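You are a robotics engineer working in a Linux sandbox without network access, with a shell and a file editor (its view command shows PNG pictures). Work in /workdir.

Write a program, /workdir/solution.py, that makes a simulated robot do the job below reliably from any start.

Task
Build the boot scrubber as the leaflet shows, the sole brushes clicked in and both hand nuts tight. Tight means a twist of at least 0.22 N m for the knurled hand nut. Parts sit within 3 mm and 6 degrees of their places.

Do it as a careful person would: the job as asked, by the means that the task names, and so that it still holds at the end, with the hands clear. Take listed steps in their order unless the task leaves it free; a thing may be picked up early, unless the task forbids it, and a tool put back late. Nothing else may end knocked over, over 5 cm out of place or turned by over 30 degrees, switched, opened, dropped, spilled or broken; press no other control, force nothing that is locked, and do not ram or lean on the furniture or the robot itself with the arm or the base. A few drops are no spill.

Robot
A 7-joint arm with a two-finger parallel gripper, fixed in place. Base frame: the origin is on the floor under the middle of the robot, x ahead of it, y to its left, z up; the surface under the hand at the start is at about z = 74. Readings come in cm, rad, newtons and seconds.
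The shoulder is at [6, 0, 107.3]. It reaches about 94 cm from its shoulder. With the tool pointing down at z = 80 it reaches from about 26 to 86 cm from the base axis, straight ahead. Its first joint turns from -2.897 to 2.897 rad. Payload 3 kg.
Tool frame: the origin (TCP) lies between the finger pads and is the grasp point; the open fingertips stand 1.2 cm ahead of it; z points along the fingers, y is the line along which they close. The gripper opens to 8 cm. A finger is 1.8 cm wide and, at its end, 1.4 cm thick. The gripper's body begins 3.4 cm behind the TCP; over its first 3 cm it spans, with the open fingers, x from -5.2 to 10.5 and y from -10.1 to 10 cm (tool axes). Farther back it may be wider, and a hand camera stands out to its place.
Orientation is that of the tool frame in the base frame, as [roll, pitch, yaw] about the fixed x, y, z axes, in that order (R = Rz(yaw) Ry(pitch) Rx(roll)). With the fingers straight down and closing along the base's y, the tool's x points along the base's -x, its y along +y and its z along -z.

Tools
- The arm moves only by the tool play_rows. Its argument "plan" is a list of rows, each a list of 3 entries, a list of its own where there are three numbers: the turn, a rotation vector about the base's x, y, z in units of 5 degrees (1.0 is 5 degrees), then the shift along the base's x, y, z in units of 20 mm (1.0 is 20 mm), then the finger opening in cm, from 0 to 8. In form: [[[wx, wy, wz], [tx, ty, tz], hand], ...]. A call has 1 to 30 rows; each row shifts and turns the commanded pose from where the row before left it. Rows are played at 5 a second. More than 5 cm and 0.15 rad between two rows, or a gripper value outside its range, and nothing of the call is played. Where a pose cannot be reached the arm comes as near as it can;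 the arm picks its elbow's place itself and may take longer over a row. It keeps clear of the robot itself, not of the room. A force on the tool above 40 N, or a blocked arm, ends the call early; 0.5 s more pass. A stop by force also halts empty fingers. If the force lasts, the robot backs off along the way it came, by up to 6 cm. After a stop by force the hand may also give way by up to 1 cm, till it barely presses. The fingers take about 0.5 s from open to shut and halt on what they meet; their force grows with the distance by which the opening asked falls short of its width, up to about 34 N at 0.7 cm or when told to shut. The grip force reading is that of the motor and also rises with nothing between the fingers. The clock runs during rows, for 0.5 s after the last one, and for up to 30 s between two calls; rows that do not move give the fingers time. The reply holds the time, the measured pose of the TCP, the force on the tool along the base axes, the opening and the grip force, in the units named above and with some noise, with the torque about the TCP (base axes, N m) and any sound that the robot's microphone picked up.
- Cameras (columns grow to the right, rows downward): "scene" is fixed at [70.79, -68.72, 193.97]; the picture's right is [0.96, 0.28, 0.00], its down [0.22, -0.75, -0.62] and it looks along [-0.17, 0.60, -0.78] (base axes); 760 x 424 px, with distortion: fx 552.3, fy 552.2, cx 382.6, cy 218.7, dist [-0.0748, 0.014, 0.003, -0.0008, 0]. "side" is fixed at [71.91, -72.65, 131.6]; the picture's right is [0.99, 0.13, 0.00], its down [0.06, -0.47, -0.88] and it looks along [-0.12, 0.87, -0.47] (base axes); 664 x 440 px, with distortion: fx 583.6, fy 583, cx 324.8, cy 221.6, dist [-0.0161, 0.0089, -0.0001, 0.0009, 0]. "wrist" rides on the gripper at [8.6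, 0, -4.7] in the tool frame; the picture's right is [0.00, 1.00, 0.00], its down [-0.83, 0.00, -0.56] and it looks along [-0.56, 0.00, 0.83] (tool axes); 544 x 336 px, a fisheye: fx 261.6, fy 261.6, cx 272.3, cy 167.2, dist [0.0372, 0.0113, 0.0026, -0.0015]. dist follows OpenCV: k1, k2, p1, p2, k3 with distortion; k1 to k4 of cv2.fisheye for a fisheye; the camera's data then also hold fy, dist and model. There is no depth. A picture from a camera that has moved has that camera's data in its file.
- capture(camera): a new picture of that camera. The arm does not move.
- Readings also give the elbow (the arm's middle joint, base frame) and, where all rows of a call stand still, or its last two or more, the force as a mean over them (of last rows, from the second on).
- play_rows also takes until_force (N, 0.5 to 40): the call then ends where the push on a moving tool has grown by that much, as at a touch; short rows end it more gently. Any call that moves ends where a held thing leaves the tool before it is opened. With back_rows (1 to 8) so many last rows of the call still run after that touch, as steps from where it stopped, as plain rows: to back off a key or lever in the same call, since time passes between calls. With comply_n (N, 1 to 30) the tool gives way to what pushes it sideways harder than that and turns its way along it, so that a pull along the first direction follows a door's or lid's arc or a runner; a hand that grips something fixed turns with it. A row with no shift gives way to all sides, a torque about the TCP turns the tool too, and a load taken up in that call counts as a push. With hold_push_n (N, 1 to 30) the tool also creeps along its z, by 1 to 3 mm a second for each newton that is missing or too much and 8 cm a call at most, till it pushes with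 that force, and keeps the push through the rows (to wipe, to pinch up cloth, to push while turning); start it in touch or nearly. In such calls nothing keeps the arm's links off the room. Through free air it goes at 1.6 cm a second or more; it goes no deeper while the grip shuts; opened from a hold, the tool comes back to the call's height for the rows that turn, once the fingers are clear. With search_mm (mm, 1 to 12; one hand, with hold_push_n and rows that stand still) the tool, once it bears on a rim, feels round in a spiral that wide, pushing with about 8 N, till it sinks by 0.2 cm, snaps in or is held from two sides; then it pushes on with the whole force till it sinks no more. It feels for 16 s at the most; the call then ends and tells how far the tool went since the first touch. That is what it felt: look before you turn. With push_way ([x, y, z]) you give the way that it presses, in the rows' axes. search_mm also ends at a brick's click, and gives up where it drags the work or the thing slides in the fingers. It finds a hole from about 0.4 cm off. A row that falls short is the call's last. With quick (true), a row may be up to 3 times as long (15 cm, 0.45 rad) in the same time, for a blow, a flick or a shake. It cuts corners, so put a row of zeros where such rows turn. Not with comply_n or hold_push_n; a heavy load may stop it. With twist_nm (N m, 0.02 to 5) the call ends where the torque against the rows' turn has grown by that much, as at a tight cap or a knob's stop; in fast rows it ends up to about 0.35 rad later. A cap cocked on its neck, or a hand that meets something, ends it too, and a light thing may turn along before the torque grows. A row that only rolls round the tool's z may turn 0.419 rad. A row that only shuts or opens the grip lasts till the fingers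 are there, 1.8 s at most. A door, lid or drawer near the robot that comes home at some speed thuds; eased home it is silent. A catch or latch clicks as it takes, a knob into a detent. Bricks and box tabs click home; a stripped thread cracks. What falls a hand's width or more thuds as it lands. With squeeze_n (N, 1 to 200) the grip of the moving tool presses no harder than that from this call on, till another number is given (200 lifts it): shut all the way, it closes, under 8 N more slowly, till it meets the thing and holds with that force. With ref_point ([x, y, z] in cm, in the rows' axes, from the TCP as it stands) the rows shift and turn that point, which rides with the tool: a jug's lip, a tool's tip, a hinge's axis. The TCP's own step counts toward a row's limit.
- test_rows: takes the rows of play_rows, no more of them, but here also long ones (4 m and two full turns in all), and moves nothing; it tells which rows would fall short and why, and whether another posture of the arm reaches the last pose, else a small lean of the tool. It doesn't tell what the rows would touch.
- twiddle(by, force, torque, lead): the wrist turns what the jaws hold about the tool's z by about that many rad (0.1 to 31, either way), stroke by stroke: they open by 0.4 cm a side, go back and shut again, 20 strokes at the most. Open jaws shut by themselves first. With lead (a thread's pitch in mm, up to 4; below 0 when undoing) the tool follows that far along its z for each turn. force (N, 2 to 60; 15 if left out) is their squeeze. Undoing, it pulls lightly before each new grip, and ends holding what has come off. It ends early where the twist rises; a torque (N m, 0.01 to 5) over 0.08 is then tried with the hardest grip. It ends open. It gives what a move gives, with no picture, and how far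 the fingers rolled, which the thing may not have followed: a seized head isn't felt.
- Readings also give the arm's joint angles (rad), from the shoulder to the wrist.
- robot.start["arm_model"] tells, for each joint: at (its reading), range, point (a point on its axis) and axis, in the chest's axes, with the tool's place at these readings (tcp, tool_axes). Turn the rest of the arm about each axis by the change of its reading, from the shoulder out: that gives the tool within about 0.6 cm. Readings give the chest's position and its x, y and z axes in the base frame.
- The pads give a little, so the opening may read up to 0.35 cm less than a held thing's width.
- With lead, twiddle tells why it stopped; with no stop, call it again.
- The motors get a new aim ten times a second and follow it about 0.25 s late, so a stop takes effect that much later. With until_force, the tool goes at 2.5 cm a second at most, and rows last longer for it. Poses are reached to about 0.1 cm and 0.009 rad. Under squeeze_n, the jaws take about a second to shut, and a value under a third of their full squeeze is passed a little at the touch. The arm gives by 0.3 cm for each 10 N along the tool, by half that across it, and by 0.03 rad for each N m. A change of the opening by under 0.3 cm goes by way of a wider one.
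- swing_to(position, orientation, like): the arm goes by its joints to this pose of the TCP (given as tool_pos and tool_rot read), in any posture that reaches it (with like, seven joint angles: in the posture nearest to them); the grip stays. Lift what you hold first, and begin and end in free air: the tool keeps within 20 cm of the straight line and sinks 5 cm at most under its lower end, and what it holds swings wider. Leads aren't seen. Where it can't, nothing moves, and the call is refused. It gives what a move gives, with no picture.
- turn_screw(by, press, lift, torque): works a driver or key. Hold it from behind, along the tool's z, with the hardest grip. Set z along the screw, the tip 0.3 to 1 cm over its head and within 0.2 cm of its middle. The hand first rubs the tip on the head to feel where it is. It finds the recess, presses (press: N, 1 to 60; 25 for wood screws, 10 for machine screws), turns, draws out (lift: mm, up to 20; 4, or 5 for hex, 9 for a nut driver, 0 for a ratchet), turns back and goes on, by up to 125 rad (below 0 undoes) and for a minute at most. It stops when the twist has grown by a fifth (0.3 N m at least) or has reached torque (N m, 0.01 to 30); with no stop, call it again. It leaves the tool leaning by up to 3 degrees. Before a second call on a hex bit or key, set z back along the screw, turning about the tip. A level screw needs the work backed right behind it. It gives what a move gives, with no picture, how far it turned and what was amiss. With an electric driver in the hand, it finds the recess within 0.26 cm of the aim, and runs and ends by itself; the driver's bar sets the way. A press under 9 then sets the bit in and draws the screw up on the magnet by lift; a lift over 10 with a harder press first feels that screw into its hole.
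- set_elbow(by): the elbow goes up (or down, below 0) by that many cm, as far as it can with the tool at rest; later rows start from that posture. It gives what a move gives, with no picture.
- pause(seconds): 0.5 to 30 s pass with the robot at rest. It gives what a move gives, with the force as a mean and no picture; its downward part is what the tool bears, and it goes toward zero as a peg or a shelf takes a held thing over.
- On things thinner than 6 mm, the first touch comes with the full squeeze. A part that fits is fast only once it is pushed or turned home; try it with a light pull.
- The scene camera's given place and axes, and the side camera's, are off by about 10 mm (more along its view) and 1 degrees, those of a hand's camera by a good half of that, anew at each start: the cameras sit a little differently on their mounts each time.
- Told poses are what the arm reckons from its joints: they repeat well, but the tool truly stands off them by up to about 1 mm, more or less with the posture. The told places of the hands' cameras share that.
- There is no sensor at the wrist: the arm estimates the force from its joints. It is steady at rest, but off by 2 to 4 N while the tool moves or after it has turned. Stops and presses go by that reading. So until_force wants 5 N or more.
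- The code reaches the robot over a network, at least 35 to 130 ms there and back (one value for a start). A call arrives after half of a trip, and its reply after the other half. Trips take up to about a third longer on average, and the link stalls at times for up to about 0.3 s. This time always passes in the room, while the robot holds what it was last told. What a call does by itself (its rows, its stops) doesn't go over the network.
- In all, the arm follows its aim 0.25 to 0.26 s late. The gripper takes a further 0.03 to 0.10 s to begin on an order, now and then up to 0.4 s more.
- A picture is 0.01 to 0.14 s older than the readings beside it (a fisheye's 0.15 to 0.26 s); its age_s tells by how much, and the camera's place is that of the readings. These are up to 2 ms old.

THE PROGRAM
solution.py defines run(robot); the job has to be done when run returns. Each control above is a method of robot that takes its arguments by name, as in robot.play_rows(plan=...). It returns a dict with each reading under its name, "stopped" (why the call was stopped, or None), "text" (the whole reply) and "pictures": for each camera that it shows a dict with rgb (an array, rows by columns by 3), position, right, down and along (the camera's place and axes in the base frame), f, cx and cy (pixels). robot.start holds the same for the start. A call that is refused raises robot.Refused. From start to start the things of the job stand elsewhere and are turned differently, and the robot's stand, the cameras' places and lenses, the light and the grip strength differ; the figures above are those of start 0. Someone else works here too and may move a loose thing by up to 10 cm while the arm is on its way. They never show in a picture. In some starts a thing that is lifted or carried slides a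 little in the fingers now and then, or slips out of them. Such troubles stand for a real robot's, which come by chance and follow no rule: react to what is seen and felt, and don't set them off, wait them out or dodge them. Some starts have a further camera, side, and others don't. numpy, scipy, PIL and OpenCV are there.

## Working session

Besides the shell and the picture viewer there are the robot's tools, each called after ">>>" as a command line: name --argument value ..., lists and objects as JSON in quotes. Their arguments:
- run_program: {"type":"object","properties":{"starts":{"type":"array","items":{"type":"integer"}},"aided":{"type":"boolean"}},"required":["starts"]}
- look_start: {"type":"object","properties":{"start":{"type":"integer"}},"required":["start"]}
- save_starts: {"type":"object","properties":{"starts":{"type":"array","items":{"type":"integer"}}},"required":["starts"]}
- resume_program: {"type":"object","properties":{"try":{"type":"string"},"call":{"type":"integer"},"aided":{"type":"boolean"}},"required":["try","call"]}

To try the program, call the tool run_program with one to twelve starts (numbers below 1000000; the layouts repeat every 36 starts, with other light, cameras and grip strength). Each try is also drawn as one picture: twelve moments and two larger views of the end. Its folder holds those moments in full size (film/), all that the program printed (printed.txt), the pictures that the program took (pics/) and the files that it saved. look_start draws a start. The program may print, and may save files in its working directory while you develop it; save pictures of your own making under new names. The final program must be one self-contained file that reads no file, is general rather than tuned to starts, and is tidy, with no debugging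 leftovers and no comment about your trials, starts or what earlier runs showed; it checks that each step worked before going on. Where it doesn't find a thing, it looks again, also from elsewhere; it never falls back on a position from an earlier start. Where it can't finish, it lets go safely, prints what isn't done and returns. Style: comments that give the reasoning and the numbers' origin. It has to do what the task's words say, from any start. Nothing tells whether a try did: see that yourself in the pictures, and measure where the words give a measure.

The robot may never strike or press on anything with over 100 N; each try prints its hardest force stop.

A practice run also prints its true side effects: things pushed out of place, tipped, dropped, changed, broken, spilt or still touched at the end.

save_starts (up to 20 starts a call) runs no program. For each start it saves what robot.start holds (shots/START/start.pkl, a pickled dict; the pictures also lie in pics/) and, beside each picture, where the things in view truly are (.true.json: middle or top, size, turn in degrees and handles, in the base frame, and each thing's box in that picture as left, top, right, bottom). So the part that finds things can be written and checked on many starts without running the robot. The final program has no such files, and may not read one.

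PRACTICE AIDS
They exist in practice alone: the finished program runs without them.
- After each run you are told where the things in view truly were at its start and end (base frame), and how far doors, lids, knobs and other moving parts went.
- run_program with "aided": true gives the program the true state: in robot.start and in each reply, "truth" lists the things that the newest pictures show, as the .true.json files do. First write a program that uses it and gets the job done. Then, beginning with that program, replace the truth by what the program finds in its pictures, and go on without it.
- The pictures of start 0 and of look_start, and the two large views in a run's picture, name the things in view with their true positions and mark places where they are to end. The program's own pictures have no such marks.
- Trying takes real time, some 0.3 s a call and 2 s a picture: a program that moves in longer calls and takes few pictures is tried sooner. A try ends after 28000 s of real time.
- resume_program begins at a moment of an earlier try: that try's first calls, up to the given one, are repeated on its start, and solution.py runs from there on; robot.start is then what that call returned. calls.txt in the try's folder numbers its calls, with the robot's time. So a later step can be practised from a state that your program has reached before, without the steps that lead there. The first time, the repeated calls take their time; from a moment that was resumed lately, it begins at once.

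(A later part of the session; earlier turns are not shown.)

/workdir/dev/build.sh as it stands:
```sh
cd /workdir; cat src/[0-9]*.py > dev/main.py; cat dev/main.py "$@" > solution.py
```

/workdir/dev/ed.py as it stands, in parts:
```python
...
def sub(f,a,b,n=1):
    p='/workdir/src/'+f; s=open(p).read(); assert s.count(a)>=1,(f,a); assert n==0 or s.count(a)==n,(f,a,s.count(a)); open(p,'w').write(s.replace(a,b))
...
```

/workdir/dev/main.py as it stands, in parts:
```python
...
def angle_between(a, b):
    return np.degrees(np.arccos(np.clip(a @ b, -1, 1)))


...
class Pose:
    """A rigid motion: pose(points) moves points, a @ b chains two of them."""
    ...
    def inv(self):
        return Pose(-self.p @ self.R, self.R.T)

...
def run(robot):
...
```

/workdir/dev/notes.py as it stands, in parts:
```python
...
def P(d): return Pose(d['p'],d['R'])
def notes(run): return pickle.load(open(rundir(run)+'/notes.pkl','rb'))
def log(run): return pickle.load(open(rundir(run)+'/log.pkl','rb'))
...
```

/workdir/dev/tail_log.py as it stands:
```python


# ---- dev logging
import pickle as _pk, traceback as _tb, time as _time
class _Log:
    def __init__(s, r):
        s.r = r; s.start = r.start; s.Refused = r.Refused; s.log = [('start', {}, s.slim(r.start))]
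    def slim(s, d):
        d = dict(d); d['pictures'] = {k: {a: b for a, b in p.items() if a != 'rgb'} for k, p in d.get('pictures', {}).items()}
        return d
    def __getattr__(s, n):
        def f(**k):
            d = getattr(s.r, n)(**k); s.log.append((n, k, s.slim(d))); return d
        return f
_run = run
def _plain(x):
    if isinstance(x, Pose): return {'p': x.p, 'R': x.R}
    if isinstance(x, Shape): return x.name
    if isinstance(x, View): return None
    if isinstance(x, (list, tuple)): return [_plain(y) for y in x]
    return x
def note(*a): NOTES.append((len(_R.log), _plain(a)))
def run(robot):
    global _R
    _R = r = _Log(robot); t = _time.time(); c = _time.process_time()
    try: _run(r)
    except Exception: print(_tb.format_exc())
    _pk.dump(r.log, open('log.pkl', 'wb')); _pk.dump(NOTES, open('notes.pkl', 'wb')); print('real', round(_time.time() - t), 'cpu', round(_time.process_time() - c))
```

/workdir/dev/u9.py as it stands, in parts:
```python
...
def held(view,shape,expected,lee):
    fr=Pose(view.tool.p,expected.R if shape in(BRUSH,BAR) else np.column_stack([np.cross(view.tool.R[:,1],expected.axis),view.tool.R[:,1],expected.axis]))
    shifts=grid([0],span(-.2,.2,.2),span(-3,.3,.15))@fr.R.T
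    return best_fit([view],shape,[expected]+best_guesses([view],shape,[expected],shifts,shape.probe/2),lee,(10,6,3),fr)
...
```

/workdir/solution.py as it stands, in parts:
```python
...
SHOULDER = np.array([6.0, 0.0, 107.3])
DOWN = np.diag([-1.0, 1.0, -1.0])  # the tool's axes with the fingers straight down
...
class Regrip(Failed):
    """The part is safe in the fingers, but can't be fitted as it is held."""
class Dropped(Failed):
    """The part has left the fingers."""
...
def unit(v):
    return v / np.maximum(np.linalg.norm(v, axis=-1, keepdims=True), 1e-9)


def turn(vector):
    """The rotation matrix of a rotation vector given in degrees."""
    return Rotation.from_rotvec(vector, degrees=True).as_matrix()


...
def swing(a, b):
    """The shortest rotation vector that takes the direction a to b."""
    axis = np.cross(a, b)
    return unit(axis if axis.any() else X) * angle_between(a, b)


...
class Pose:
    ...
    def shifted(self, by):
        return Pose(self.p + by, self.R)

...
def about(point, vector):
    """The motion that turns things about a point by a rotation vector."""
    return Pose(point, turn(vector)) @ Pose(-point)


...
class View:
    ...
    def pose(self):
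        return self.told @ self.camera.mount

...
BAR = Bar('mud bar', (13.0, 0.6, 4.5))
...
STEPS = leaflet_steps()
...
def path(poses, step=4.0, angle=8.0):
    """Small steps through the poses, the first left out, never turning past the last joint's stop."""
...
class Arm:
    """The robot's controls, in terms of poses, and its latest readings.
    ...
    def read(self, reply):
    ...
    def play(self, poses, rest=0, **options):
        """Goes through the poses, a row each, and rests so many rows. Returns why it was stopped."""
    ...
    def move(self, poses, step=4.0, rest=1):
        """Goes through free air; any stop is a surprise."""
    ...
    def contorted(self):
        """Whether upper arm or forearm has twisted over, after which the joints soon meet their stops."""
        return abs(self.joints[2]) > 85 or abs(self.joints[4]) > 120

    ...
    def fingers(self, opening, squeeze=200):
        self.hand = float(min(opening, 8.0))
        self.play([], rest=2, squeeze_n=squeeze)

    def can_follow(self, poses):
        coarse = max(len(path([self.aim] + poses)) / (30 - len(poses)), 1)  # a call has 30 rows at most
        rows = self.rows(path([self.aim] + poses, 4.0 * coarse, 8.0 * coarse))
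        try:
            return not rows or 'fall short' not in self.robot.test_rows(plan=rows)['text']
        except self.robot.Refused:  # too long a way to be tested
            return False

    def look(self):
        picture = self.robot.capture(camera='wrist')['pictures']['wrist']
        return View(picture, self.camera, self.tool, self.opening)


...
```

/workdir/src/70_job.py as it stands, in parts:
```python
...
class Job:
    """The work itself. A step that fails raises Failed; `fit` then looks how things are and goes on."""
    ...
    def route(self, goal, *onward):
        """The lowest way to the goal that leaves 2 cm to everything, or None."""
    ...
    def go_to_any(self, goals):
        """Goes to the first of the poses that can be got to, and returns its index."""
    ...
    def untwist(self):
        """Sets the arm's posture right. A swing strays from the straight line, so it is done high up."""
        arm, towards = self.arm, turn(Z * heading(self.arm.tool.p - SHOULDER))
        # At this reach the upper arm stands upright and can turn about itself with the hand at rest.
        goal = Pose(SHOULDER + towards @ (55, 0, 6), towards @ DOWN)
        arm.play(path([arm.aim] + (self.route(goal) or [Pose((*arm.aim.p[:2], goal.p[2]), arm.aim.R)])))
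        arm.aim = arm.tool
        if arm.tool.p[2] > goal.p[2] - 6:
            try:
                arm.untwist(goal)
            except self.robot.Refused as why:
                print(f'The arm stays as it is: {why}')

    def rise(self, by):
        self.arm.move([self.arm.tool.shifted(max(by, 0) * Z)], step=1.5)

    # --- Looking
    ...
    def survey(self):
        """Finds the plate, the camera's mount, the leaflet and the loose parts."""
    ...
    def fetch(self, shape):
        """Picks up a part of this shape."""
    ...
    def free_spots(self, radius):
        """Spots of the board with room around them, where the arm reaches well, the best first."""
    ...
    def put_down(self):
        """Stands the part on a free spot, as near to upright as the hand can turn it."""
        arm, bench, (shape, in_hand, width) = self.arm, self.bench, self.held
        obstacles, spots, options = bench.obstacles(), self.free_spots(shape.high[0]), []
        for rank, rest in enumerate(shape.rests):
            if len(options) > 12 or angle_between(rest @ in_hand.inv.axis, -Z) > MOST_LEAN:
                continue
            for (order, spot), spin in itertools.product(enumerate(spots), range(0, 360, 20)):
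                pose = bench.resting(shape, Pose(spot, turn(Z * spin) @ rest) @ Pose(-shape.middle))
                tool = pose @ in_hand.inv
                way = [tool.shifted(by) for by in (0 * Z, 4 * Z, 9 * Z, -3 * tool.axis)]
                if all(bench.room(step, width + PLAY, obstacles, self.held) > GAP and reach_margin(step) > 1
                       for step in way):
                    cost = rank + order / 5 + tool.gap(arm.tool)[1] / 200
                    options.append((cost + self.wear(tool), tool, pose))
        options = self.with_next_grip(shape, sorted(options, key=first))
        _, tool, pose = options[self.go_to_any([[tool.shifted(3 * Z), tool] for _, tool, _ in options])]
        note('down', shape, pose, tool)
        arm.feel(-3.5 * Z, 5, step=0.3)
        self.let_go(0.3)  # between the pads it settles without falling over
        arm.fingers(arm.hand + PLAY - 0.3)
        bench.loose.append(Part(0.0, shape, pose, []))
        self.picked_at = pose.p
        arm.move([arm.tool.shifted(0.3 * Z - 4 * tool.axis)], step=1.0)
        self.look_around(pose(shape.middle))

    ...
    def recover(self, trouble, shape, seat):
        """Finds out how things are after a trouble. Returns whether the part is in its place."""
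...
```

```bash
cd /workdir && cat dev/tail_x.py dev/tail_end.py dev/lib.py dev/mont.py | cut -c1-220; sed -n '776,792p' runs/028_start9/calls.txt | cut -c1-110; ls src; cat dev/ed.py; grep -c slipped runs/022*/printed.txt runs/014*/printed.txt | tr '\n' ' '; grep -h "mud bar" runs/022*/printed.txt runs/014*/printed.txt runs/013*/printed.txt | head
```

```text
def run(robot):
    arm=Arm(robot); arm.move([Pose([40,-8,100],DOWN)])
    for z in(76,82,88,94):
        o=[]
        for r in(30,28,26,24,22,20):
            a=turn(-22*Z); T=Pose([*(SHOULDER+a@(r,0,0))[:2],z],a@DOWN)
            o.append((r,round(reach_margin(T),1),arm.can_follow([T])))
        print(z,*[f'{a}:{b}:{int(c)}' for a,b,c in o])
    print(robot.test_rows(plan=arm.rows([T]))['text'])
    for r in(28,25,22.8):
        T=Pose([*(SHOULDER+a@(r,0,0))[:2],88],a@DOWN); print(arm.play(path([arm.tool,T]),2),(arm.tool.p-T.p).round(2)); d=robot.pause(seconds=.5); print(d['joint angles'],d['elbow'],d['clock'])


_n = [0]
def _let_go(job, wider):
    arm = job.arm
    def truth(): return [t for t in _R.log[-1][2].get('truth') or [] if 'mud' in t['name']][0]['centre'][2]
    if job.held.width < 4:
        return _lg(job, wider)
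    top = arm.tool
    while _n[0] < 20:
        k = 'ABCDE'[_n[0] % 5]; _n[0] += 1
        arm.fingers(0)
        arm.move([top.shifted(2 * Z)], step=1, rest=2)
        if k in 'AB': arm.feel(-2.5 * Z, 5, step=0.3)
        else:
            arm.feel(-2.5 * Z, 5, step=0.15)
        if k in 'DE': arm.play([arm.aim.shifted(0.12 * Z)], 1)
        z = truth()
        if k in 'BCE': arm.fingers(0, 8); arm.fingers(0, 1)
        arm.fingers(4.8); arm.fingers(6.1)
        print(k, z, truth(), end='; ')
        if truth() < z - 0.3: break
    job.held = None
_lg, Job.let_go = Job.let_go, _let_go
def run(robot):
    job = Job(robot); job.survey(); arm, bench = job.arm, job.bench
    job.seat = STEPS[-1][1]; job.sits = lambda *a: False
    for _ in range(25):
        if _n[0] >= 20: break
        try:
            job.fetch(BAR)
            spot = job.free_spots(7)[0]
            job.go_to_any([[Pose(spot + 8 * Z, turn(Z * s) @ turn(25 * X) @ DOWN)] for s in (90, -90, 0, 45)])
            arm.fingers(8); job.held = None; job.picked_at = arm.tool.p
            raise Dropped('T')
        except Failed as why:
            try: job.recover(why, BAR, job.seat)
            except Failed as e: print(e)
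from main import *
import main, cam, pickle, glob, time, os, leaf2
from mont import mont
np.set_printoptions(precision=2,suppress=True,linewidth=200,legacy='1.25')
def rundir(r): return sorted(glob.glob(f'/workdir/runs/{r}'))[-1]
def views(run,camera=None):
    run=rundir(run); camera=camera or Camera(); L=pickle.load(open(run+'/log.pkl','rb')); fs=sorted(glob.glob(run+'/pics/*_wrist.png'),key=lambda f:int(os.path.basename(f).split('_')[0])); out=[]
    caps=[]; last=None
    for i,(n,k,d) in enumerate(L):
        if 'tool_pos' in d: last=d
        if n=='capture' and k['camera']=='wrist': caps.append((i,d,last))
    for f,(i,d,last) in zip(fs[-len(caps):],caps):
        p=dict(d['pictures']['wrist']); p['rgb']=cv2.imread(f)[:,:,::-1]
        v=View(p,camera,Pose(last['tool_pos'],Rotation.from_euler('xyz',last['tool_rot']).as_matrix()),last['opening']); v.file=f; v.truth=d.get('truth'); v.i=i; out.append(v)
    return out
def draw(v,items,s=1,crop=None,reach=None):
    im=np.clip(v.rgb*v.camera.gains,0,255).astype(np.uint8)[:,:,::-1]; o=np.zeros(2)
    if crop is not None:
        c,h,out=crop; c=v.project(c); s=out/(2*h); o=c-h
        im=cv2.warpAffine(im,np.array([[s,0,-o[0]*s],[0,s,-o[1]*s]]),(out,out),flags=cv2.INTER_CUBIC)
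    else: im=cv2.warpAffine(im,np.array([[s,0,0],[0,s,0.]]),(int(im.shape[1]*s),int(im.shape[0]*s)),flags=cv2.INTER_CUBIC)
    for sh,P in items:
        e=P.inv(v.pose.p)
        for E in sh.edges(e,P.R[2])+sh.details(e):
            for u in (v.project(P(E.points))-o)*s: cv2.circle(im,tuple(np.round(u).astype(int).tolist()),1,(0,255,0),-1)
        if reach:
            for u in (Matches(v,sh,P,reach).pixels-o)*s: cv2.circle(im,tuple(np.round(u).astype(int).tolist()),1,(255,0,255),-1)
    return im
def closeup(v,sh,P,out=260,reach=None,m=.75):
    c=P(sh.middle); h=max(sh.size)*m*262/np.linalg.norm(c-v.pose.p)
    return draw(v,[(sh,P)],crop=(c,h,out),reach=reach)
KEY={'sole brush':'brush','mud bar':'mud','spacer sleeve':'sleeve','hand nut':'nut'}
def nearest_truth(T,sh,P):
    c=P(sh.middle); C=[t for t in T if KEY.get(sh.name,'ring') in t['name']]
    if not C: return np.full(3,99.),{'tilt':-1,'yaw':0}
    t=min(C,key=lambda t:np.linalg.norm(c-t['centre'])); return c-t['centre'],t
import sys,cv2,numpy as np
def mont(fs,out,cols=2,s=1.0,label=True):
    ims=[]
    for f in fs:
        im=cv2.imread(f) if isinstance(f,str) else f
        if s!=1: im=cv2.resize(im,None,fx=s,fy=s,interpolation=cv2.INTER_CUBIC if s>1 else cv2.INTER_AREA)
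        if isinstance(f,str) and label: cv2.putText(im,f.split('/')[-1][:9],(3,14),0,.5,(0,255,255),1)
        ims.append(im)
    h=max(i.shape[0] for i in ims);w=max(i.shape[1] for i in ims)
    rows=(len(ims)+cols-1)//cols
    M=np.zeros((rows*h,cols*w,3),np.uint8)
    for k,i in enumerate(ims): M[k//cols*h:k//cols*h+i.shape[0],k%cols*w:k%cols*w+i.shape[1]]=i
    cv2.imwrite('/workdir/view/'+out+'.png',M)
if __name__=='__main__': mont(sys.argv[4:],sys.argv[1],int(sys.argv[2]),float(sys.argv[3]))
776 1419.2 s test_rows
777 1421.8 s play_rows
778 1421.9 s capture
779 1423.2 s play_rows
780 1425.4 s play_rows
781 1427.1 s play_rows
782 1428.7 s play_rows
783 1430.9 s play_rows
784 1432.7 s test_rows
785 1437.1 s play_rows
786 1440.2 s play_rows
787 1441.4 s play_rows
788 1442.6 s play_rows
789 1444.4 s play_rows
790 1444.6 s test_rows
791 1450.4 s play_rows
792 1450.5 s capture
00_head.py
05_dev.py
10_view.py
20_shapes.py
30_fit.py
40_find.py
50_arm.py
60_bench.py
70_job.py
import re
def sub(f,a,b,n=1):
    p='/workdir/src/'+f; s=open(p).read(); assert s.count(a)>=1,(f,a); assert n==0 or s.count(a)==n,(f,a,s.count(a)); open(p,'w').write(s.replace(a,b))
def between(f,a,z,b):
    """replace from a up to (not including) z; z None = end"""
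    p='/workdir/src/'+f; s=open(p).read(); i=s.index(a); j=len(s) if z is None else s.index(z,i+1); open(p,'w').write(s[:i]+b+s[j:])
runs/022_start74/printed.txt:0 runs/022_start76/printed.txt:2 runs/022_start77/printed.txt:0 runs/022_start78/printed.txt:1 runs/022_start79/printed.txt:3 runs/022_start80/printed.txt:0 runs/022_start85/printed.txt:0 runs/022_start86/printed.txt:0 runs/022_start88/printed.txt:0 runs/022_start89/printed.txt:0 runs/022_start90/printed.txt:0 runs/022_start91/printed.txt:0 runs/014_start36/printed.txt:0 runs/014_start45/printed.txt:0 runs/014_start46/printed.txt:0 runs/014_start47/printed.txt:0 runs/014_start48/printed.txt:0 runs/014_start59/printed.txt:0 runs/014_start60/printed.txt:0 runs/014_start61/printed.txt:0 runs/014_start63/printed.txt:0 runs/014_start69/printed.txt:0 Stopped: a sole brush could not be fitted. Not fitted: sole brush, sole brush, spacer sleeve, spacer sleeve, red ring, red ring, blue ring, blue ring, yellow ring, yellow ring, hand nut, hand nut, mud bar.
Stopped: a sole brush could not be fitted. Not fitted: sole brush, spacer sleeve, spacer sleeve, red ring, red ring, blue ring, blue ring, yellow ring, yellow ring, hand nut, hand nut, mud bar.
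Stopped: a sole brush could not be fitted. Not fitted: sole brush, sole brush, sole brush, spacer sleeve, spacer sleeve, red ring, red ring, blue ring, blue ring, yellow ring, yellow ring, hand nut, hand nut, mud bar.
Stopped: a sole brush could not be fitted. Not fitted: sole brush, spacer sleeve, spacer sleeve, red ring, red ring, blue ring, blue ring, yellow ring, yellow ring, hand nut, hand nut, mud bar.
Stopped: a sole brush could not be fitted. Not fitted: sole brush, sole brush, spacer sleeve, spacer sleeve, red ring, red ring, blue ring, blue ring, yellow ring, yellow ring, hand nut, hand nut, mud bar.
```

```bash
cd /workdir/dev && python3 - <<'E'
from notes import *
for run in('028_start9','028_start59','028_start1','028_start11','028_start27'):
    L=log(run)
    for i,n in notes(run):
        if n[0]=='down' and 'mud' in n[1] and angle_between(P(n[2]).axis,Z)>45:
            out=[]
            for j in range(i-1,i+6):
                nm,k,d=L[j]
                if nm!='play_rows': continue
                T=[t for t in d.get('truth') or [] if 'mud' in t['name']]
                if not T: continue
                t=T[0]; tool=Pose(d['tool_pos'],Rotation.from_euler('xyz',d['tool_rot']).as_matrix())
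                out.append(f"o{d['opening']:.1f}{tool.inv(t['centre']).round(1)}{t['foot_top_z']}")
                if len(out)==1: out[0]+=f" y{t['yaw']}"
            print(run[4:],i,re.sub(' +',' ',' '.join(out[:5])))
print(t)
E
```

```text
start9 786 o4.4[ 0.6 -0. 1.2][77.7, 90.7] y-17.0 o4.4[ 0.6 -0. 1.1][74.6, 87.6] o4.8[-0.6 -0. -1.1][74.6, 86.8] o6.1[-0.6 -0. -1.1][74.6, 86.8] o6.1[-2. -0.1 2. ][74.5, 85.4]
start9 809 o4.4[0.6 0.1 1.1][77.8, 90.8] y-42.0 o4.4[0.6 0. 1.1][74.6, 87.6] o4.8[-0.6 0. -1.1][74.6, 86.8] o6.1[-0.6 0. -1.1][74.6, 86.8] o6.1[-2. 0. 2.][74.5, 85.5]
start9 832 o4.4[0.6 0. 1.1][77.7, 90.7] y141.0 o4.4[0.6 0. 1. ][74.6, 87.6] o4.8[-0.6 -0. -1.1][74.6, 86.8] o6.1[-0.6 -0. -1.1][74.6, 86.8] o6.1[-2. -0.1 2. ][74.5, 85.5]
start9 855 o4.4[0.5 0. 1.2][77.7, 90.8] y-177.0 o4.4[0.5 0. 1.1][74.6, 87.6] o4.8[ 0.3 -0.1 0.6][74.6, 87.6] o6.1[-0.7 -0.1 -1. ][74.6, 86.8] o6.1[-2.1 0. 2.1][74.5, 85.4]
start9 878 o4.4[0.4 0.1 2.4][77.3, 90.4] y-60.0 o4.4[0.4 0. 2.4][74.6, 87.6] o4.8[1.1 0.1 1.9][74.6, 87.5] o6.1[1.1 0.1 1.9][74.6, 87.5] o6.1[9.7 0.2 7.1][74.6, 75.2]
start9 901 o4.4[ 0.6 -0. 1.2][77.7, 90.7] y-139.0 o4.4[0.6 0. 1.2][74.6, 87.6] o4.8[-1.3 -0. 8.9][74.6, 78.7] o6.1[-2.8 -0.1 10.1][74.6, 75.2] o6.1[-3.1 -0. 14.1][74.6, 75.2]
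start9 924 o4.4[0.5 0.1 2.4][77.4, 90.4] y107.0 o4.4[0.5 0. 2.4][74.6, 87.6] o4.8[1.2 0. 1.8][74.6, 87.5] o6.1[1.2 0. 1.8][74.6, 87.5] o6.1[10.2 -0. 6.7][74.6, 75.2]
start9 947 o4.4[ 0.6 -0. 1.1][77.7, 90.7] y51.0 o4.4[0.6 0. 1.2][74.6, 87.6] o4.8[0.5 0. 1.1][74.6, 87.6] o6.1[ 0.5 -0.1 1.1][74.6, 87.6] o6.1[ 0.3 -0.1 5.1][74.6, 87.6]
start59 585 o4.4[-0. 0.1 1.6][77.1, 90.1] y-5.0 o4.4[-0. -0. 1.6][74.6, 87.6] o4.8[-1.2 0. -0.6][74.6, 86.9] o6.1[-1.2 0. -0.6][74.6, 86.9] o6.1[-2.9 0. 2.3][74.5, 85.1]
start59 609 o4.4[0.5 0.1 1.2][77.7, 90.7] y3.0 o4.4[0.6 0. 1.3][74.6, 87.6] o4.8[-1.8 -0. 9.7][74.6, 77.3] o6.1[-2.8 -0.1 10.2][74.6, 75.2] o6.1[-3. -0.1 14.2][74.6, 75.2]
start59 633 o4.4[0.4 0.1 1.3][77.5, 90.5] y-14.0 o4.4[0.5 0.2 1.3][74.6, 87.6] o4.8[0.7 0.1 4.9][74.5, 85.7] o6.1[-2.9 0.1 10.2][74.6, 75.2] o6.1[-3.1 0.1 14.3][74.6, 75.2]
start59 660 o4.4[-1. 0.1 1.6][77.4, 90.4] y-101.0 o4.4[-1.1 0.1 1.7][74.6, 87.6] o4.8[-1.7 0.1 7.6][74.5, 82.4] o6.1[-4.4 0.1 10.6][74.6, 75.2] o6.1[-4.7 0.1 14.7][74.6, 75.2]
start59 686 o4.4[ 0.4 -0. 1.3][77.4, 90.4] y-47.0 o4.4[0.3 0. 1.2][74.6, 87.6] o4.8[-2.8 -0.1 10.2][74.6, 75.6] o6.1[-3. -0.1 10.3][74.6, 75.2] o6.1[-3.2 0. 14.3][74.6, 75.2]
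start59 709 o4.4[ 0.4 -0. 2.5][77.4, 90.4] y-162.0 o4.4[ 0.4 -0. 2.5][74.6, 87.6] o4.8[0.5 0. 2.4][74.6, 87.6] o6.1[ 0.4 -0. 2.5][74.6, 87.6] o6.1[ 0.5 -0.1 6.7][74.6, 87.6]
start59 752 o4.4[-1. 0.1 1.8][77.5, 90.5] y94.0 o4.4[-1.1 0. 1.7][74.6, 87.6] o4.8[-1. -0.1 1.9][74.6, 87.6] o6.1[-1. -0.1 1.8][74.6, 87.6] o6.1[-1.3 -0.1 5.9][74.6, 87.6]
start1 685 o4.4[ 0.3 -0.1 1.2][77.5, 90.5] y-76.0 o4.4[ 0.3 -0. 1.2][74.6, 87.6] o4.8[-0.6 -0. -0.6][74.6, 87.1] o6.1[-0.8 0. -0.9][74.6, 86.8] o6.1[-2.3 -0.1 2.2][74.5, 85.3]
start1 755 o4.4[ 0.5 -0. 1.1][77.4, 90.5] y-59.0 o4.4[ 0.5 -0. 1. ][74.6, 87.6] o4.8[ 0.8 -0. 1.8][74.6, 87.5] o6.1[-2.9 -0.1 10. ][74.6, 75.2] o6.1[-3.1 -0.1 14. ][74.6, 75.2]
start1 845 o4.4[0.5 0.1 1.2][77.4, 90.5] y-135.0 o4.4[0.4 0.1 1.2][74.6, 87.6] o4.8[ 1. -0.1 3.5][74.6, 86.9] o6.1[-2.5 -0. 9.9][74.6, 76.0] o6.1[-2.7 0. 14. ][74.6, 76.0]
start11 560 o4.4[-1. 0. 1.9][77.5, 90.5] y107.0 o4.4[-1. -0.1 1.9][74.6, 87.6] o4.8[-0.9 0. 1.9][74.6, 87.6] o6.1[-1. -0. 1.8][74.6, 87.6] o6.1[-1.3 -0. 5.9][74.6, 87.6]
start27 499 o4.4[0.5 0.1 1.2][77.4, 90.5] y175.0 o4.4[ 0.4 -0. 1.1][74.6, 87.6] o4.8[ 0.4 -0. 1.1][74.6, 87.6] o6.1[ 0.4 -0. 1.1][74.6, 87.6] o6.1[0.1 0. 5.2][74.6, 87.6]
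{'name': 'mud bar', 'centre': [52.4, -18.9, 81.1], 'size': [13.0, 0.6, 4.5], 'yaw': -49.0, 'tilt': 90, 'foot_top_z': [74.6, 87.6]}
```

```bash
cd /workdir/dev && python3 - <<'E'
from ed import *
sub('70_job.py','''        arm.play(path([arm.aim] + (self.route(goal) or [Pose((*arm.aim.p[:2], goal.p[2]), arm.aim.R)])))
''','''        # Failing a way there, the arm is raised about its shoulder, which takes no other joint.
        raised = about(SHOULDER, swing(unit(arm.aim.p - SHOULDER), unit(goal.p - SHOULDER))) @ arm.aim
        arm.play(path([arm.aim] + (self.route(goal) or [raised])))
''')
sub('70_job.py','''        self.arm.move([self.arm.tool.shifted(max(by, 0) * Z)], step=1.5)
''','''        goal = self.arm.tool.shifted(max(by, 0) * Z)
        if self.bench and self.arm.contorted() and not self.arm.can_follow([goal]):
            self.untwist()
        else:
            self.arm.move([goal], step=1.5)
''')
sub('70_job.py','''        for rank, rest in enumerate(shape.rests):
''','''        # Fingertips that reach below the part have to let it fall the last few mm.
        for rank, (fall, rest) in enumerate(itertools.product((0, 0.7), shape.rests)):
''')
sub('70_job.py','''                tool = pose @ in_hand.inv
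''','''                tool = pose.shifted(fall * Z) @ in_hand.inv
''')
E
cat > tail_end2.py <<'E'


def _let_go(job, wider):
    arm = job.arm
    if job.held.width < 4: return _lg(job, wider)
    def where():
        t = [t for t in _R.log[-1][2].get('truth') or [] if 'mud' in t['name']]
        return arm.tool.inv(t[0]['centre'])[2].round(1) if t else None
    arm.look(); note('foot', job.held.pose, arm.tool); z = where()
    _lg(job, wider); arm.play([], rest=3); _n[0] += 1
    note('fell', z, where()); print(z, where(), end='; ')
def _feel(arm, shift, force, step=0.5):
    if force == 5 and _job.held and _job.held.width > 4:
        arm.look(); note('hover', _job.held.pose, arm.tool)
    return _fl(arm, shift, force, step)
_n = [0]
_lg, Job.let_go = Job.let_go, _let_go
_fl, Arm.feel = Arm.feel, _feel
def run(robot):
    global _job
    _job = job = Job(robot); job.survey(); arm, bench = job.arm, job.bench
    job.seat = STEPS[-1][1]; job.sits = lambda *a: False
    for _ in range(16):
        if _n[0] >= 5: break
        job.tried = []
        try:
            try: job.fetch(BAR)
            except Regrip as why:
                if 'level' not in str(why): raise
            spot = job.free_spots(7)[0]
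            job.go_to_any([[Pose(spot + 8 * Z, turn(Z * s) @ turn(25 * X) @ DOWN)] for s in (90, -90, 0, 45)])
            arm.fingers(8); job.held = None; job.picked_at = arm.tool.p
            raise Dropped('T')
        except Failed as why:
            try: job.recover(why, BAR, job.seat)
            except Failed as e:
                print(e)
                try: job.recover(e if isinstance(e, Dropped) else Regrip(), BAR, job.seat)
                except Failed as e: print(e); break
E
cd ..; sh dev/build.sh dev/tail_end2.py dev/tail_log.py; python3 -c "import ast;ast.parse(open('solution.py').read())"; grep -n "note(" src/70_job.py | cut -c1-140
```

```text
155:        note('survey', bench.plate, bench.board, bench.leaflet, view.camera.mount, view.camera.gains)
178:        note('plate', share, self.bench.plate.inv @ plate, elsewhere - contrast([view], PLATE, plate)[0])
226:        note('close', shape, merit, part.pose, pose)
289:            note('shove', part.shape, part.pose, way)
307:        note('grip', shape, options[index][0], part.pose, tool)
380:        note('down', shape, pose, tool)
438:        note('held', shape, merit, in_hand, view.tool.inv @ pose)
456:        note('lower', end, arm.tool.p - tool.p, arm.force)
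463:            note('search', arm.tool.p - tool.p, arm.force)
500:            note('press', arm.clicks, arm.tool.p - spot.p, arm.force)
546:        note('stroke', centre)
567:        note('tighten', unloaded - arm.torque[2], twist)
587:            note('check', shape, pose, merit, seen.p - pose.p, seen.gap(pose)[1])
611:                note('trouble', shape, str(why))
```

>>> run_program --starts '[9,59,27,12,33,47]' --aided true

```text
start 9: the program ran to its end; ended at 402 s after 238 calls; force stops 0; side effects: none; picture: runs/029_start9/film.png
truly, at the start (base frame, cm): spacer sleeve middle [58.4, -6.1, 75.0], turned 83.0 degrees; bristle ring middle [32.1, 55.2, 75.8], turned 20.0 degrees; bristle ring middle [25.3, 49.1, 75.8], turned -59.0 degrees; bristle ring middle [19.4, 35.4, 75.6], turned 78.0 degrees; spacer sleeve middle [70.5, 0.1, 75.6], turned 106.0 degrees; bristle ring middle [33.2, 38.7, 75.8], turned 95.0 degrees; bristle ring middle [43.4, 56.7, 75.8], turned -147.0 degrees; bristle ring middle [27.8, 27.7, 75.6], turned -66.0 degrees; mud bar middle [64.3, -3.5, 76.8], turned -45.0 degrees; sole brush middle [86.5, 15.3, 76.3], turned 160.0 degrees; sole brush middle [95.1, 6.0, 75.9], turned -136.0 degrees; sole brush middle [73.3, 20.1, 76.5], turned -144.0 degrees; sole brush middle [78.8, 5.0, 76.5], turned -56.0 degrees; knurled hand nut middle [62.7, 4.7, 75.6], turned 40.0 degrees; knurled hand nut middle [79.9, -8.4, 75.0], turned 130.0 degrees; polishing cloth middle [26.6, 73.2, 75.8], its own corners [[19.3, 71.4, 74.3], [28.3, 69.3, 74.3], [39.6, 71.0, 74.3], [20.1, 75.2, 76.8]], 36% lying open
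truly, at the end (base frame, cm): spacer sleeve middle [58.4, -6.1, 75.0], turned 83.0 degrees; bristle ring middle [32.1, 55.2, 75.8], turned 20.0 degrees; bristle ring middle [25.3, 49.1, 75.8], turned -59.0 degrees; bristle ring middle [19.4, 35.4, 75.6], turned 78.0 degrees; spacer sleeve middle [70.5, 0.1, 75.6], turned 106.0 degrees; bristle ring middle [33.2, 38.8, 75.8], turned 95.0 degrees; bristle ring middle [43.4, 56.7, 75.8], turned -147.0 degrees; bristle ring middle [27.8, 27.7, 75.6], turned -66.0 degrees; mud bar middle [43.9, 37.3, 75.4], turned -90.0 degrees; sole brush middle [86.5, 15.3, 76.3], turned 160.0 degrees; sole brush middle [95.1, 6.0, 75.9], turned -136.0 degrees; sole brush middle [73.3, 20.1, 76.5], turned -144.0 degrees; sole brush middle [78.8, 5.0, 76.5], turned -56.0 degrees; knurled hand nut middle [62.7, 4.7, 75.6], turned 40.0 degrees; knurled hand nut middle [79.9, -8.4, 75.0], turned 130.0 degrees; boot scrubber plate middle [54.1, 24.4, 80.3], turned -45.0 degrees
it slipped out of the fingers
1.0 1.0; 1.1 7.5; 2.8 2.7; 2.5 2.4; 3.2 2.0; real 415 cpu 83

start 59: the program ran to its end; ended at 403 s after 209 calls; force stops 0; side effects: none; picture: runs/029_start59/film.png
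truly, at the start (base frame, cm): spacer sleeve middle [72.3, 32.1, 75.6], turned -46.0 degrees; bristle ring middle [32.0, 49.6, 75.8], turned 97.0 degrees; bristle ring middle [39.7, 57.3, 75.8], turned -155.0 degrees; bristle ring middle [15.3, 51.5, 75.8], turned 180.0 degrees; spacer sleeve middle [77.4, 33.7, 75.0], turned 112.0 degrees; bristle ring middle [37.7, 70.6, 75.6], turned -176.0 degrees; bristle ring middle [21.8, 69.1, 75.2], turned -12.0 degrees; bristle ring middle [23.3, 37.7, 75.5], turned -162.0 degrees; mud bar middle [60.8, 7.1, 76.8], turned -45.0 degrees; sole brush middle [81.9, 15.8, 76.5], turned 102.0 degrees; sole brush middle [88.3, 26.7, 75.9], turned -66.0 degrees; sole brush middle [45.2, 15.1, 75.9], turned -44.0 degrees; sole brush middle [77.4, 8.3, 76.5], turned -65.0 degrees; knurled hand nut middle [68.6, 21.8, 75.6], turned -131.0 degrees; knurled hand nut middle [55.2, 16.1, 75.6], turned -13.0 degrees; boot scrubber plate middle [50.6, 35.0, 80.3], turned -45.0 degrees
truly, at the end (base frame, cm): spacer sleeve middle [72.3, 32.1, 75.6], turned -47.0 degrees; bristle ring middle [32.0, 49.6, 75.8], turned 97.0 degrees; bristle ring middle [39.7, 57.3, 75.8], turned -155.0 degrees; bristle ring middle [15.3, 51.5, 75.8], turned 180.0 degrees; spacer sleeve middle [77.4, 33.7, 75.0], turned 112.0 degrees; bristle ring middle [37.7, 70.6, 75.6], turned -176.0 degrees; bristle ring middle [21.8, 69.1, 75.2], turned -12.0 degrees; bristle ring middle [23.3, 37.7, 75.5], turned -162.0 degrees; mud bar middle [65.9, 12.4, 81.1], turned 150.0 degrees; sole brush middle [81.9, 15.8, 76.5], turned 102.0 degrees; sole brush middle [88.3, 26.7, 75.9], turned -66.0 degrees; sole brush middle [45.2, 15.1, 75.9], turned -44.0 degrees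; sole brush middle [77.4, 8.3, 76.5], turned -66.0 degrees; knurled hand nut middle [68.6, 21.8, 75.6], turned -131.0 degrees; knurled hand nut middle [55.2, 16.1, 75.6], turned -13.0 degrees; boot scrubber plate middle [50.6, 35.0, 80.3], turned -45.0 degrees
1.9 11.3; 1.8 -0.1; 1.3 9.0; it slipped out of the fingers
1.5 10.6; 1.8 1.8; real 410 cpu 91

start 27: the program ran to its end; ended at 349 s after 186 calls; force stops 0; side effects: none; picture: runs/029_start27/film.png
truly, at the start (base frame, cm): spacer sleeve middle [64.4, 2.3, 75.0], turned -95.0 degrees; bristle ring middle [30.0, 54.9, 75.5], turned -71.0 degrees; bristle ring middle [53.6, 32.3, 75.8], turned 90.0 degrees; bristle ring middle [42.0, 57.9, 75.2], turned 52.0 degrees; spacer sleeve middle [42.3, -9.1, 75.6], turned 50.0 degrees; bristle ring middle [64.3, 37.1, 75.2], turned -10.0 degrees; bristle ring middle [47.1, 46.6, 75.8], turned 62.0 degrees; bristle ring middle [31.4, 42.0, 75.8], turned -108.0 degrees; mud bar middle [33.0, -13.0, 76.8], turned -90.0 degrees; sole brush middle [59.6, -18.5, 76.5], turned -86.0 degrees; sole brush middle [51.5, -20.8, 76.5], turned -118.0 degrees; sole brush middle [40.0, -28.2, 75.9], turned 4.0 degrees; sole brush middle [38.9, -18.0, 76.5], turned -90.0 degrees; knurled hand nut middle [61.9, -8.5, 75.6], turned -143.0 degrees; knurled hand nut middle [27.1, -8.7, 75.0], turned -93.0 degrees; boot scrubber plate middle [45.5, 14.0, 80.3], turned -90.0 degrees
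truly, at the end (base frame, cm): spacer sleeve middle [64.4, 2.3, 75.0], turned -95.0 degrees; bristle ring middle [30.0, 54.9, 75.5], turned -71.0 degrees; bristle ring middle [53.6, 32.3, 75.8], turned 90.0 degrees; bristle ring middle [42.0, 57.9, 75.2], turned 52.0 degrees; spacer sleeve middle [42.3, -9.1, 75.6], turned 50.0 degrees; bristle ring middle [64.3, 37.1, 75.2], turned -10.0 degrees; bristle ring middle [47.1, 46.6, 75.8], turned 62.0 degrees; bristle ring middle [31.4, 42.0, 75.8], turned -108.0 degrees; mud bar middle [33.7, 33.5, 74.9], turned 11.0 degrees; sole brush middle [59.6, -18.5, 76.5], turned -86.0 degrees; sole brush middle [51.5, -20.8, 76.5], turned -118.0 degrees; sole brush middle [40.0, -28.2, 75.9], turned 4.0 degrees; sole brush middle [38.9, -18.0, 76.5], turned -90.0 degrees; knurled hand nut middle [61.9, -8.5, 75.6], turned -143.0 degrees; knurled hand nut middle [27.1, -8.7, 75.0], turned -93.0 degrees; boot scrubber plate middle [45.5, 14.0, 80.3], turned -90.0 degrees
1.0 1.1; 1.3 9.8; 2.5 1.7; 2.4 9.4; 0.2 9.2; real 368 cpu 99

start 12: the program ran to its end; ended at 402 s after 215 calls; force stops 0; side effects: none; picture: runs/029_start12/film.png
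truly, at the start (base frame, cm): spacer sleeve middle [65.4, -4.1, 75.0], turned -86.0 degrees; bristle ring middle [45.1, 26.7, 75.8], turned 31.0 degrees; bristle ring middle [56.1, 12.4, 75.8], turned 54.0 degrees; bristle ring middle [29.4, 26.5, 75.6], turned 105.0 degrees; spacer sleeve middle [79.2, -37.4, 75.0], turned -26.0 degrees; bristle ring middle [41.9, 12.2, 75.8], turned -168.0 degrees; bristle ring middle [56.6, 22.0, 75.8], turned -40.0 degrees; bristle ring middle [28.5, 6.9, 75.6], turned 36.0 degrees; mud bar middle [33.0, -38.0, 76.8], turned -90.0 degrees; sole brush middle [58.4, -49.2, 76.5], turned 104.0 degrees; sole brush middle [47.5, -47.5, 76.5], turned -12.0 degrees; sole brush middle [30.1, -47.5, 76.5], turned -176.0 degrees; sole brush middle [38.9, -43.0, 76.5], turned -90.0 degrees; knurled hand nut middle [57.5, -36.1, 75.6], turned -101.0 degrees; knurled hand nut middle [30.9, -26.8, 75.6], turned 107.0 degrees; boot scrubber plate middle [45.5, -11.0, 80.3], turned -90.0 degrees
truly, at the end (base frame, cm): spacer sleeve middle [65.4, -4.1, 75.0], turned -86.0 degrees; bristle ring middle [45.1, 26.7, 75.8], turned 31.0 degrees; bristle ring middle [56.1, 12.4, 75.8], turned 54.0 degrees; bristle ring middle [29.4, 26.5, 75.6], turned 105.0 degrees; spacer sleeve middle [79.2, -37.4, 75.0], turned -26.0 degrees; bristle ring middle [41.9, 12.2, 75.8], turned -168.0 degrees; bristle ring middle [56.6, 22.0, 75.8], turned -40.0 degrees; bristle ring middle [28.5, 6.9, 75.6], turned 36.0 degrees; mud bar middle [48.8, -37.7, 74.9], turned -70.0 degrees; sole brush middle [58.4, -49.2, 76.5], turned 104.0 degrees; sole brush middle [47.5, -47.5, 76.5], turned -12.0 degrees; sole brush middle [30.1, -47.5, 76.5], turned -176.0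 degrees; sole brush middle [38.9, -43.0, 76.5], turned -90.0 degrees; knurled hand nut middle [57.5, -36.1, 75.6], turned -101.0 degrees; knurled hand nut middle [30.9, -26.8, 75.6], turned 107.0 degrees; boot scrubber plate middle [45.5, -11.0, 80.3], turned -90.0 degrees
1.0 1.0; 1.0 1.1; 1.0 1.0; 1.2 -0.9; 1.7 -0.2; real 423 cpu 107

start 33: the program ran to its end; ended at 145 s after 88 calls; force stops 1, the hardest at 40 N; side effects: bs bar is still touched; picture: runs/029_start33/film.png
truly, at the start (base frame, cm): spacer sleeve middle [61.2, 1.3, 75.0], turned -82.0 degrees; bristle ring middle [46.3, 70.2, 75.2], turned 127.0 degrees; bristle ring middle [26.7, 60.3, 75.7], turned -6.0 degrees; bristle ring middle [19.9, 45.2, 75.8], turned 179.0 degrees; spacer sleeve middle [92.6, 11.4, 75.0], turned -30.0 degrees; bristle ring middle [35.2, 51.5, 75.8], turned 69.0 degrees; bristle ring middle [40.4, 45.3, 75.8], turned -136.0 degrees; bristle ring middle [29.6, 37.5, 75.8], turned 154.0 degrees; mud bar middle [64.3, 3.5, 76.8], turned -45.0 degrees; sole brush middle [74.2, 37.9, 75.9], turned 136.0 degrees; sole brush middle [86.8, 19.9, 76.5], turned -47.0 degrees; sole brush middle [78.5, 1.1, 76.5], turned 137.0 degrees; sole brush middle [69.8, 21.8, 76.5], turned -103.0 degrees; knurled hand nut middle [37.4, 22.4, 75.0], turned 57.0 degrees; knurled hand nut middle [68.4, 8.8, 75.6], turned 86.0 degrees; boot scrubber plate middle [54.1, 31.5, 80.3], turned -45.0 degrees
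truly, at the end (base frame, cm): spacer sleeve middle [61.2, 1.3, 75.0], turned -82.0 degrees; bristle ring middle [46.3, 70.2, 75.2], turned 127.0 degrees; bristle ring middle [26.7, 60.3, 75.7], turned -6.0 degrees; bristle ring middle [19.9, 45.2, 75.8], turned 179.0 degrees; spacer sleeve middle [92.6, 11.4, 75.0], turned -30.0 degrees; bristle ring middle [35.2, 51.5, 75.8], turned 69.0 degrees; bristle ring middle [40.4, 45.3, 75.8], turned -136.0 degrees; bristle ring middle [29.6, 37.5, 75.8], turned 154.0 degrees; mud bar middle [64.6, 5.0, 90.4], turned -86.0 degrees; sole brush middle [74.2, 37.9, 75.9], turned 136.0 degrees; sole brush middle [86.8, 19.9, 76.5], turned -47.0 degrees; sole brush middle [78.5, 1.1, 76.5], turned 137.0 degrees; sole brush middle [69.8, 21.9, 76.5], turned -103.0 degrees; knurled hand nut middle [37.4, 22.4, 75.0], turned 57.0 degrees; knurled hand nut middle [68.6, 9.1, 75.6], turned 96.0 degrees; boot scrubber plate middle [54.1, 31.5, 80.3], turned -45.0 degrees
there is no way for the hand to get there
there is no way for the hand to get there
real 154 cpu 36

start 47: the program ran to its end; ended at 450 s after 266 calls; force stops 0; side effects: bs bar on the floor; picture: runs/029_start47/film.png
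truly, at the start (base frame, cm): spacer sleeve middle [38.1, -42.0, 75.6], turned 178.0 degrees; bristle ring middle [27.8, 10.8, 75.5], turned 16.0 degrees; bristle ring middle [55.2, 8.8, 75.8], turned -102.0 degrees; bristle ring middle [44.6, 10.1, 75.8], turned -159.0 degrees; spacer sleeve middle [58.3, -41.7, 75.6], turned 179.0 degrees; bristle ring middle [31.6, 32.1, 75.2], turned 2.0 degrees; bristle ring middle [57.2, 22.2, 75.8], turned 57.0 degrees; bristle ring middle [27.9, 19.8, 75.5], turned 94.0 degrees; mud bar middle [33.0, -38.0, 76.8], turned -90.0 degrees; sole brush middle [60.8, -52.4, 75.9], turned 0.0 degrees; sole brush middle [47.3, -37.5, 76.5], turned 169.0 degrees; sole brush middle [67.6, -33.8, 75.9], turned 72.0 degrees; sole brush middle [48.0, -46.3, 76.5], turned 170.0 degrees; knurled hand nut middle [63.1, -8.6, 75.0], turned 17.0 degrees; knurled hand nut middle [49.7, -28.3, 75.6], turned -58.0 degrees
truly, at the end (base frame, cm): spacer sleeve middle [38.1, -42.0, 75.6], turned 178.0 degrees; bristle ring middle [27.8, 10.8, 75.5], turned 16.0 degrees; bristle ring middle [55.2, 8.8, 75.8], turned -102.0 degrees; bristle ring middle [44.6, 10.1, 75.8], turned -159.0 degrees; spacer sleeve middle [58.3, -41.7, 75.6], turned 179.0 degrees; bristle ring middle [31.3, 32.5, 75.2], turned 2.0 degrees; bristle ring middle [57.2, 22.2, 75.8], turned 57.0 degrees; bristle ring middle [27.9, 19.8, 75.5], turned 94.0 degrees; mud bar middle [-18.8, 24.5, 0.3], turned 22.0 degrees; sole brush middle [60.8, -52.4, 75.9], turned 0.0 degrees; sole brush middle [47.3, -37.5, 76.5], turned 169.0 degrees; sole brush middle [67.6, -33.8, 75.9], turned 72.0 degrees; sole brush middle [48.0, -46.3, 76.5], turned 170.0 degrees; knurled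 hand nut middle [63.1, -8.6, 75.0], turned 17.0 degrees; knurled hand nut middle [49.7, -28.3, 75.6], turned -58.0 degrees; boot scrubber plate middle [45.5, -11.0, 80.3], turned -90.0 degrees
2.6 2.5; 2.6 2.5; 2.6 11.1; it slipped out of the fingers
Traceback (most recent call last):
  File "solution.py", line 1931, in run
    try: _run(r)
         ~~~~^^^
  File "solution.py", line 1893, in run
    try: job.fetch(BAR)
         ~~~~~~~~~^^^^^
  File "solution.py", line 1487, in fetch
    arm, part = self.arm, self.choose(shape)
                          ~~~~~~~~~~~^^^^^^^
  File "solution.py", line 1453, in choose
    raise GiveUp(f'the fingers cannot get at a {shape.name}' if bench.stock(shape)
<run_path>.GiveUp: a mud bar is nowhere to be seen

real 443 cpu 108
```

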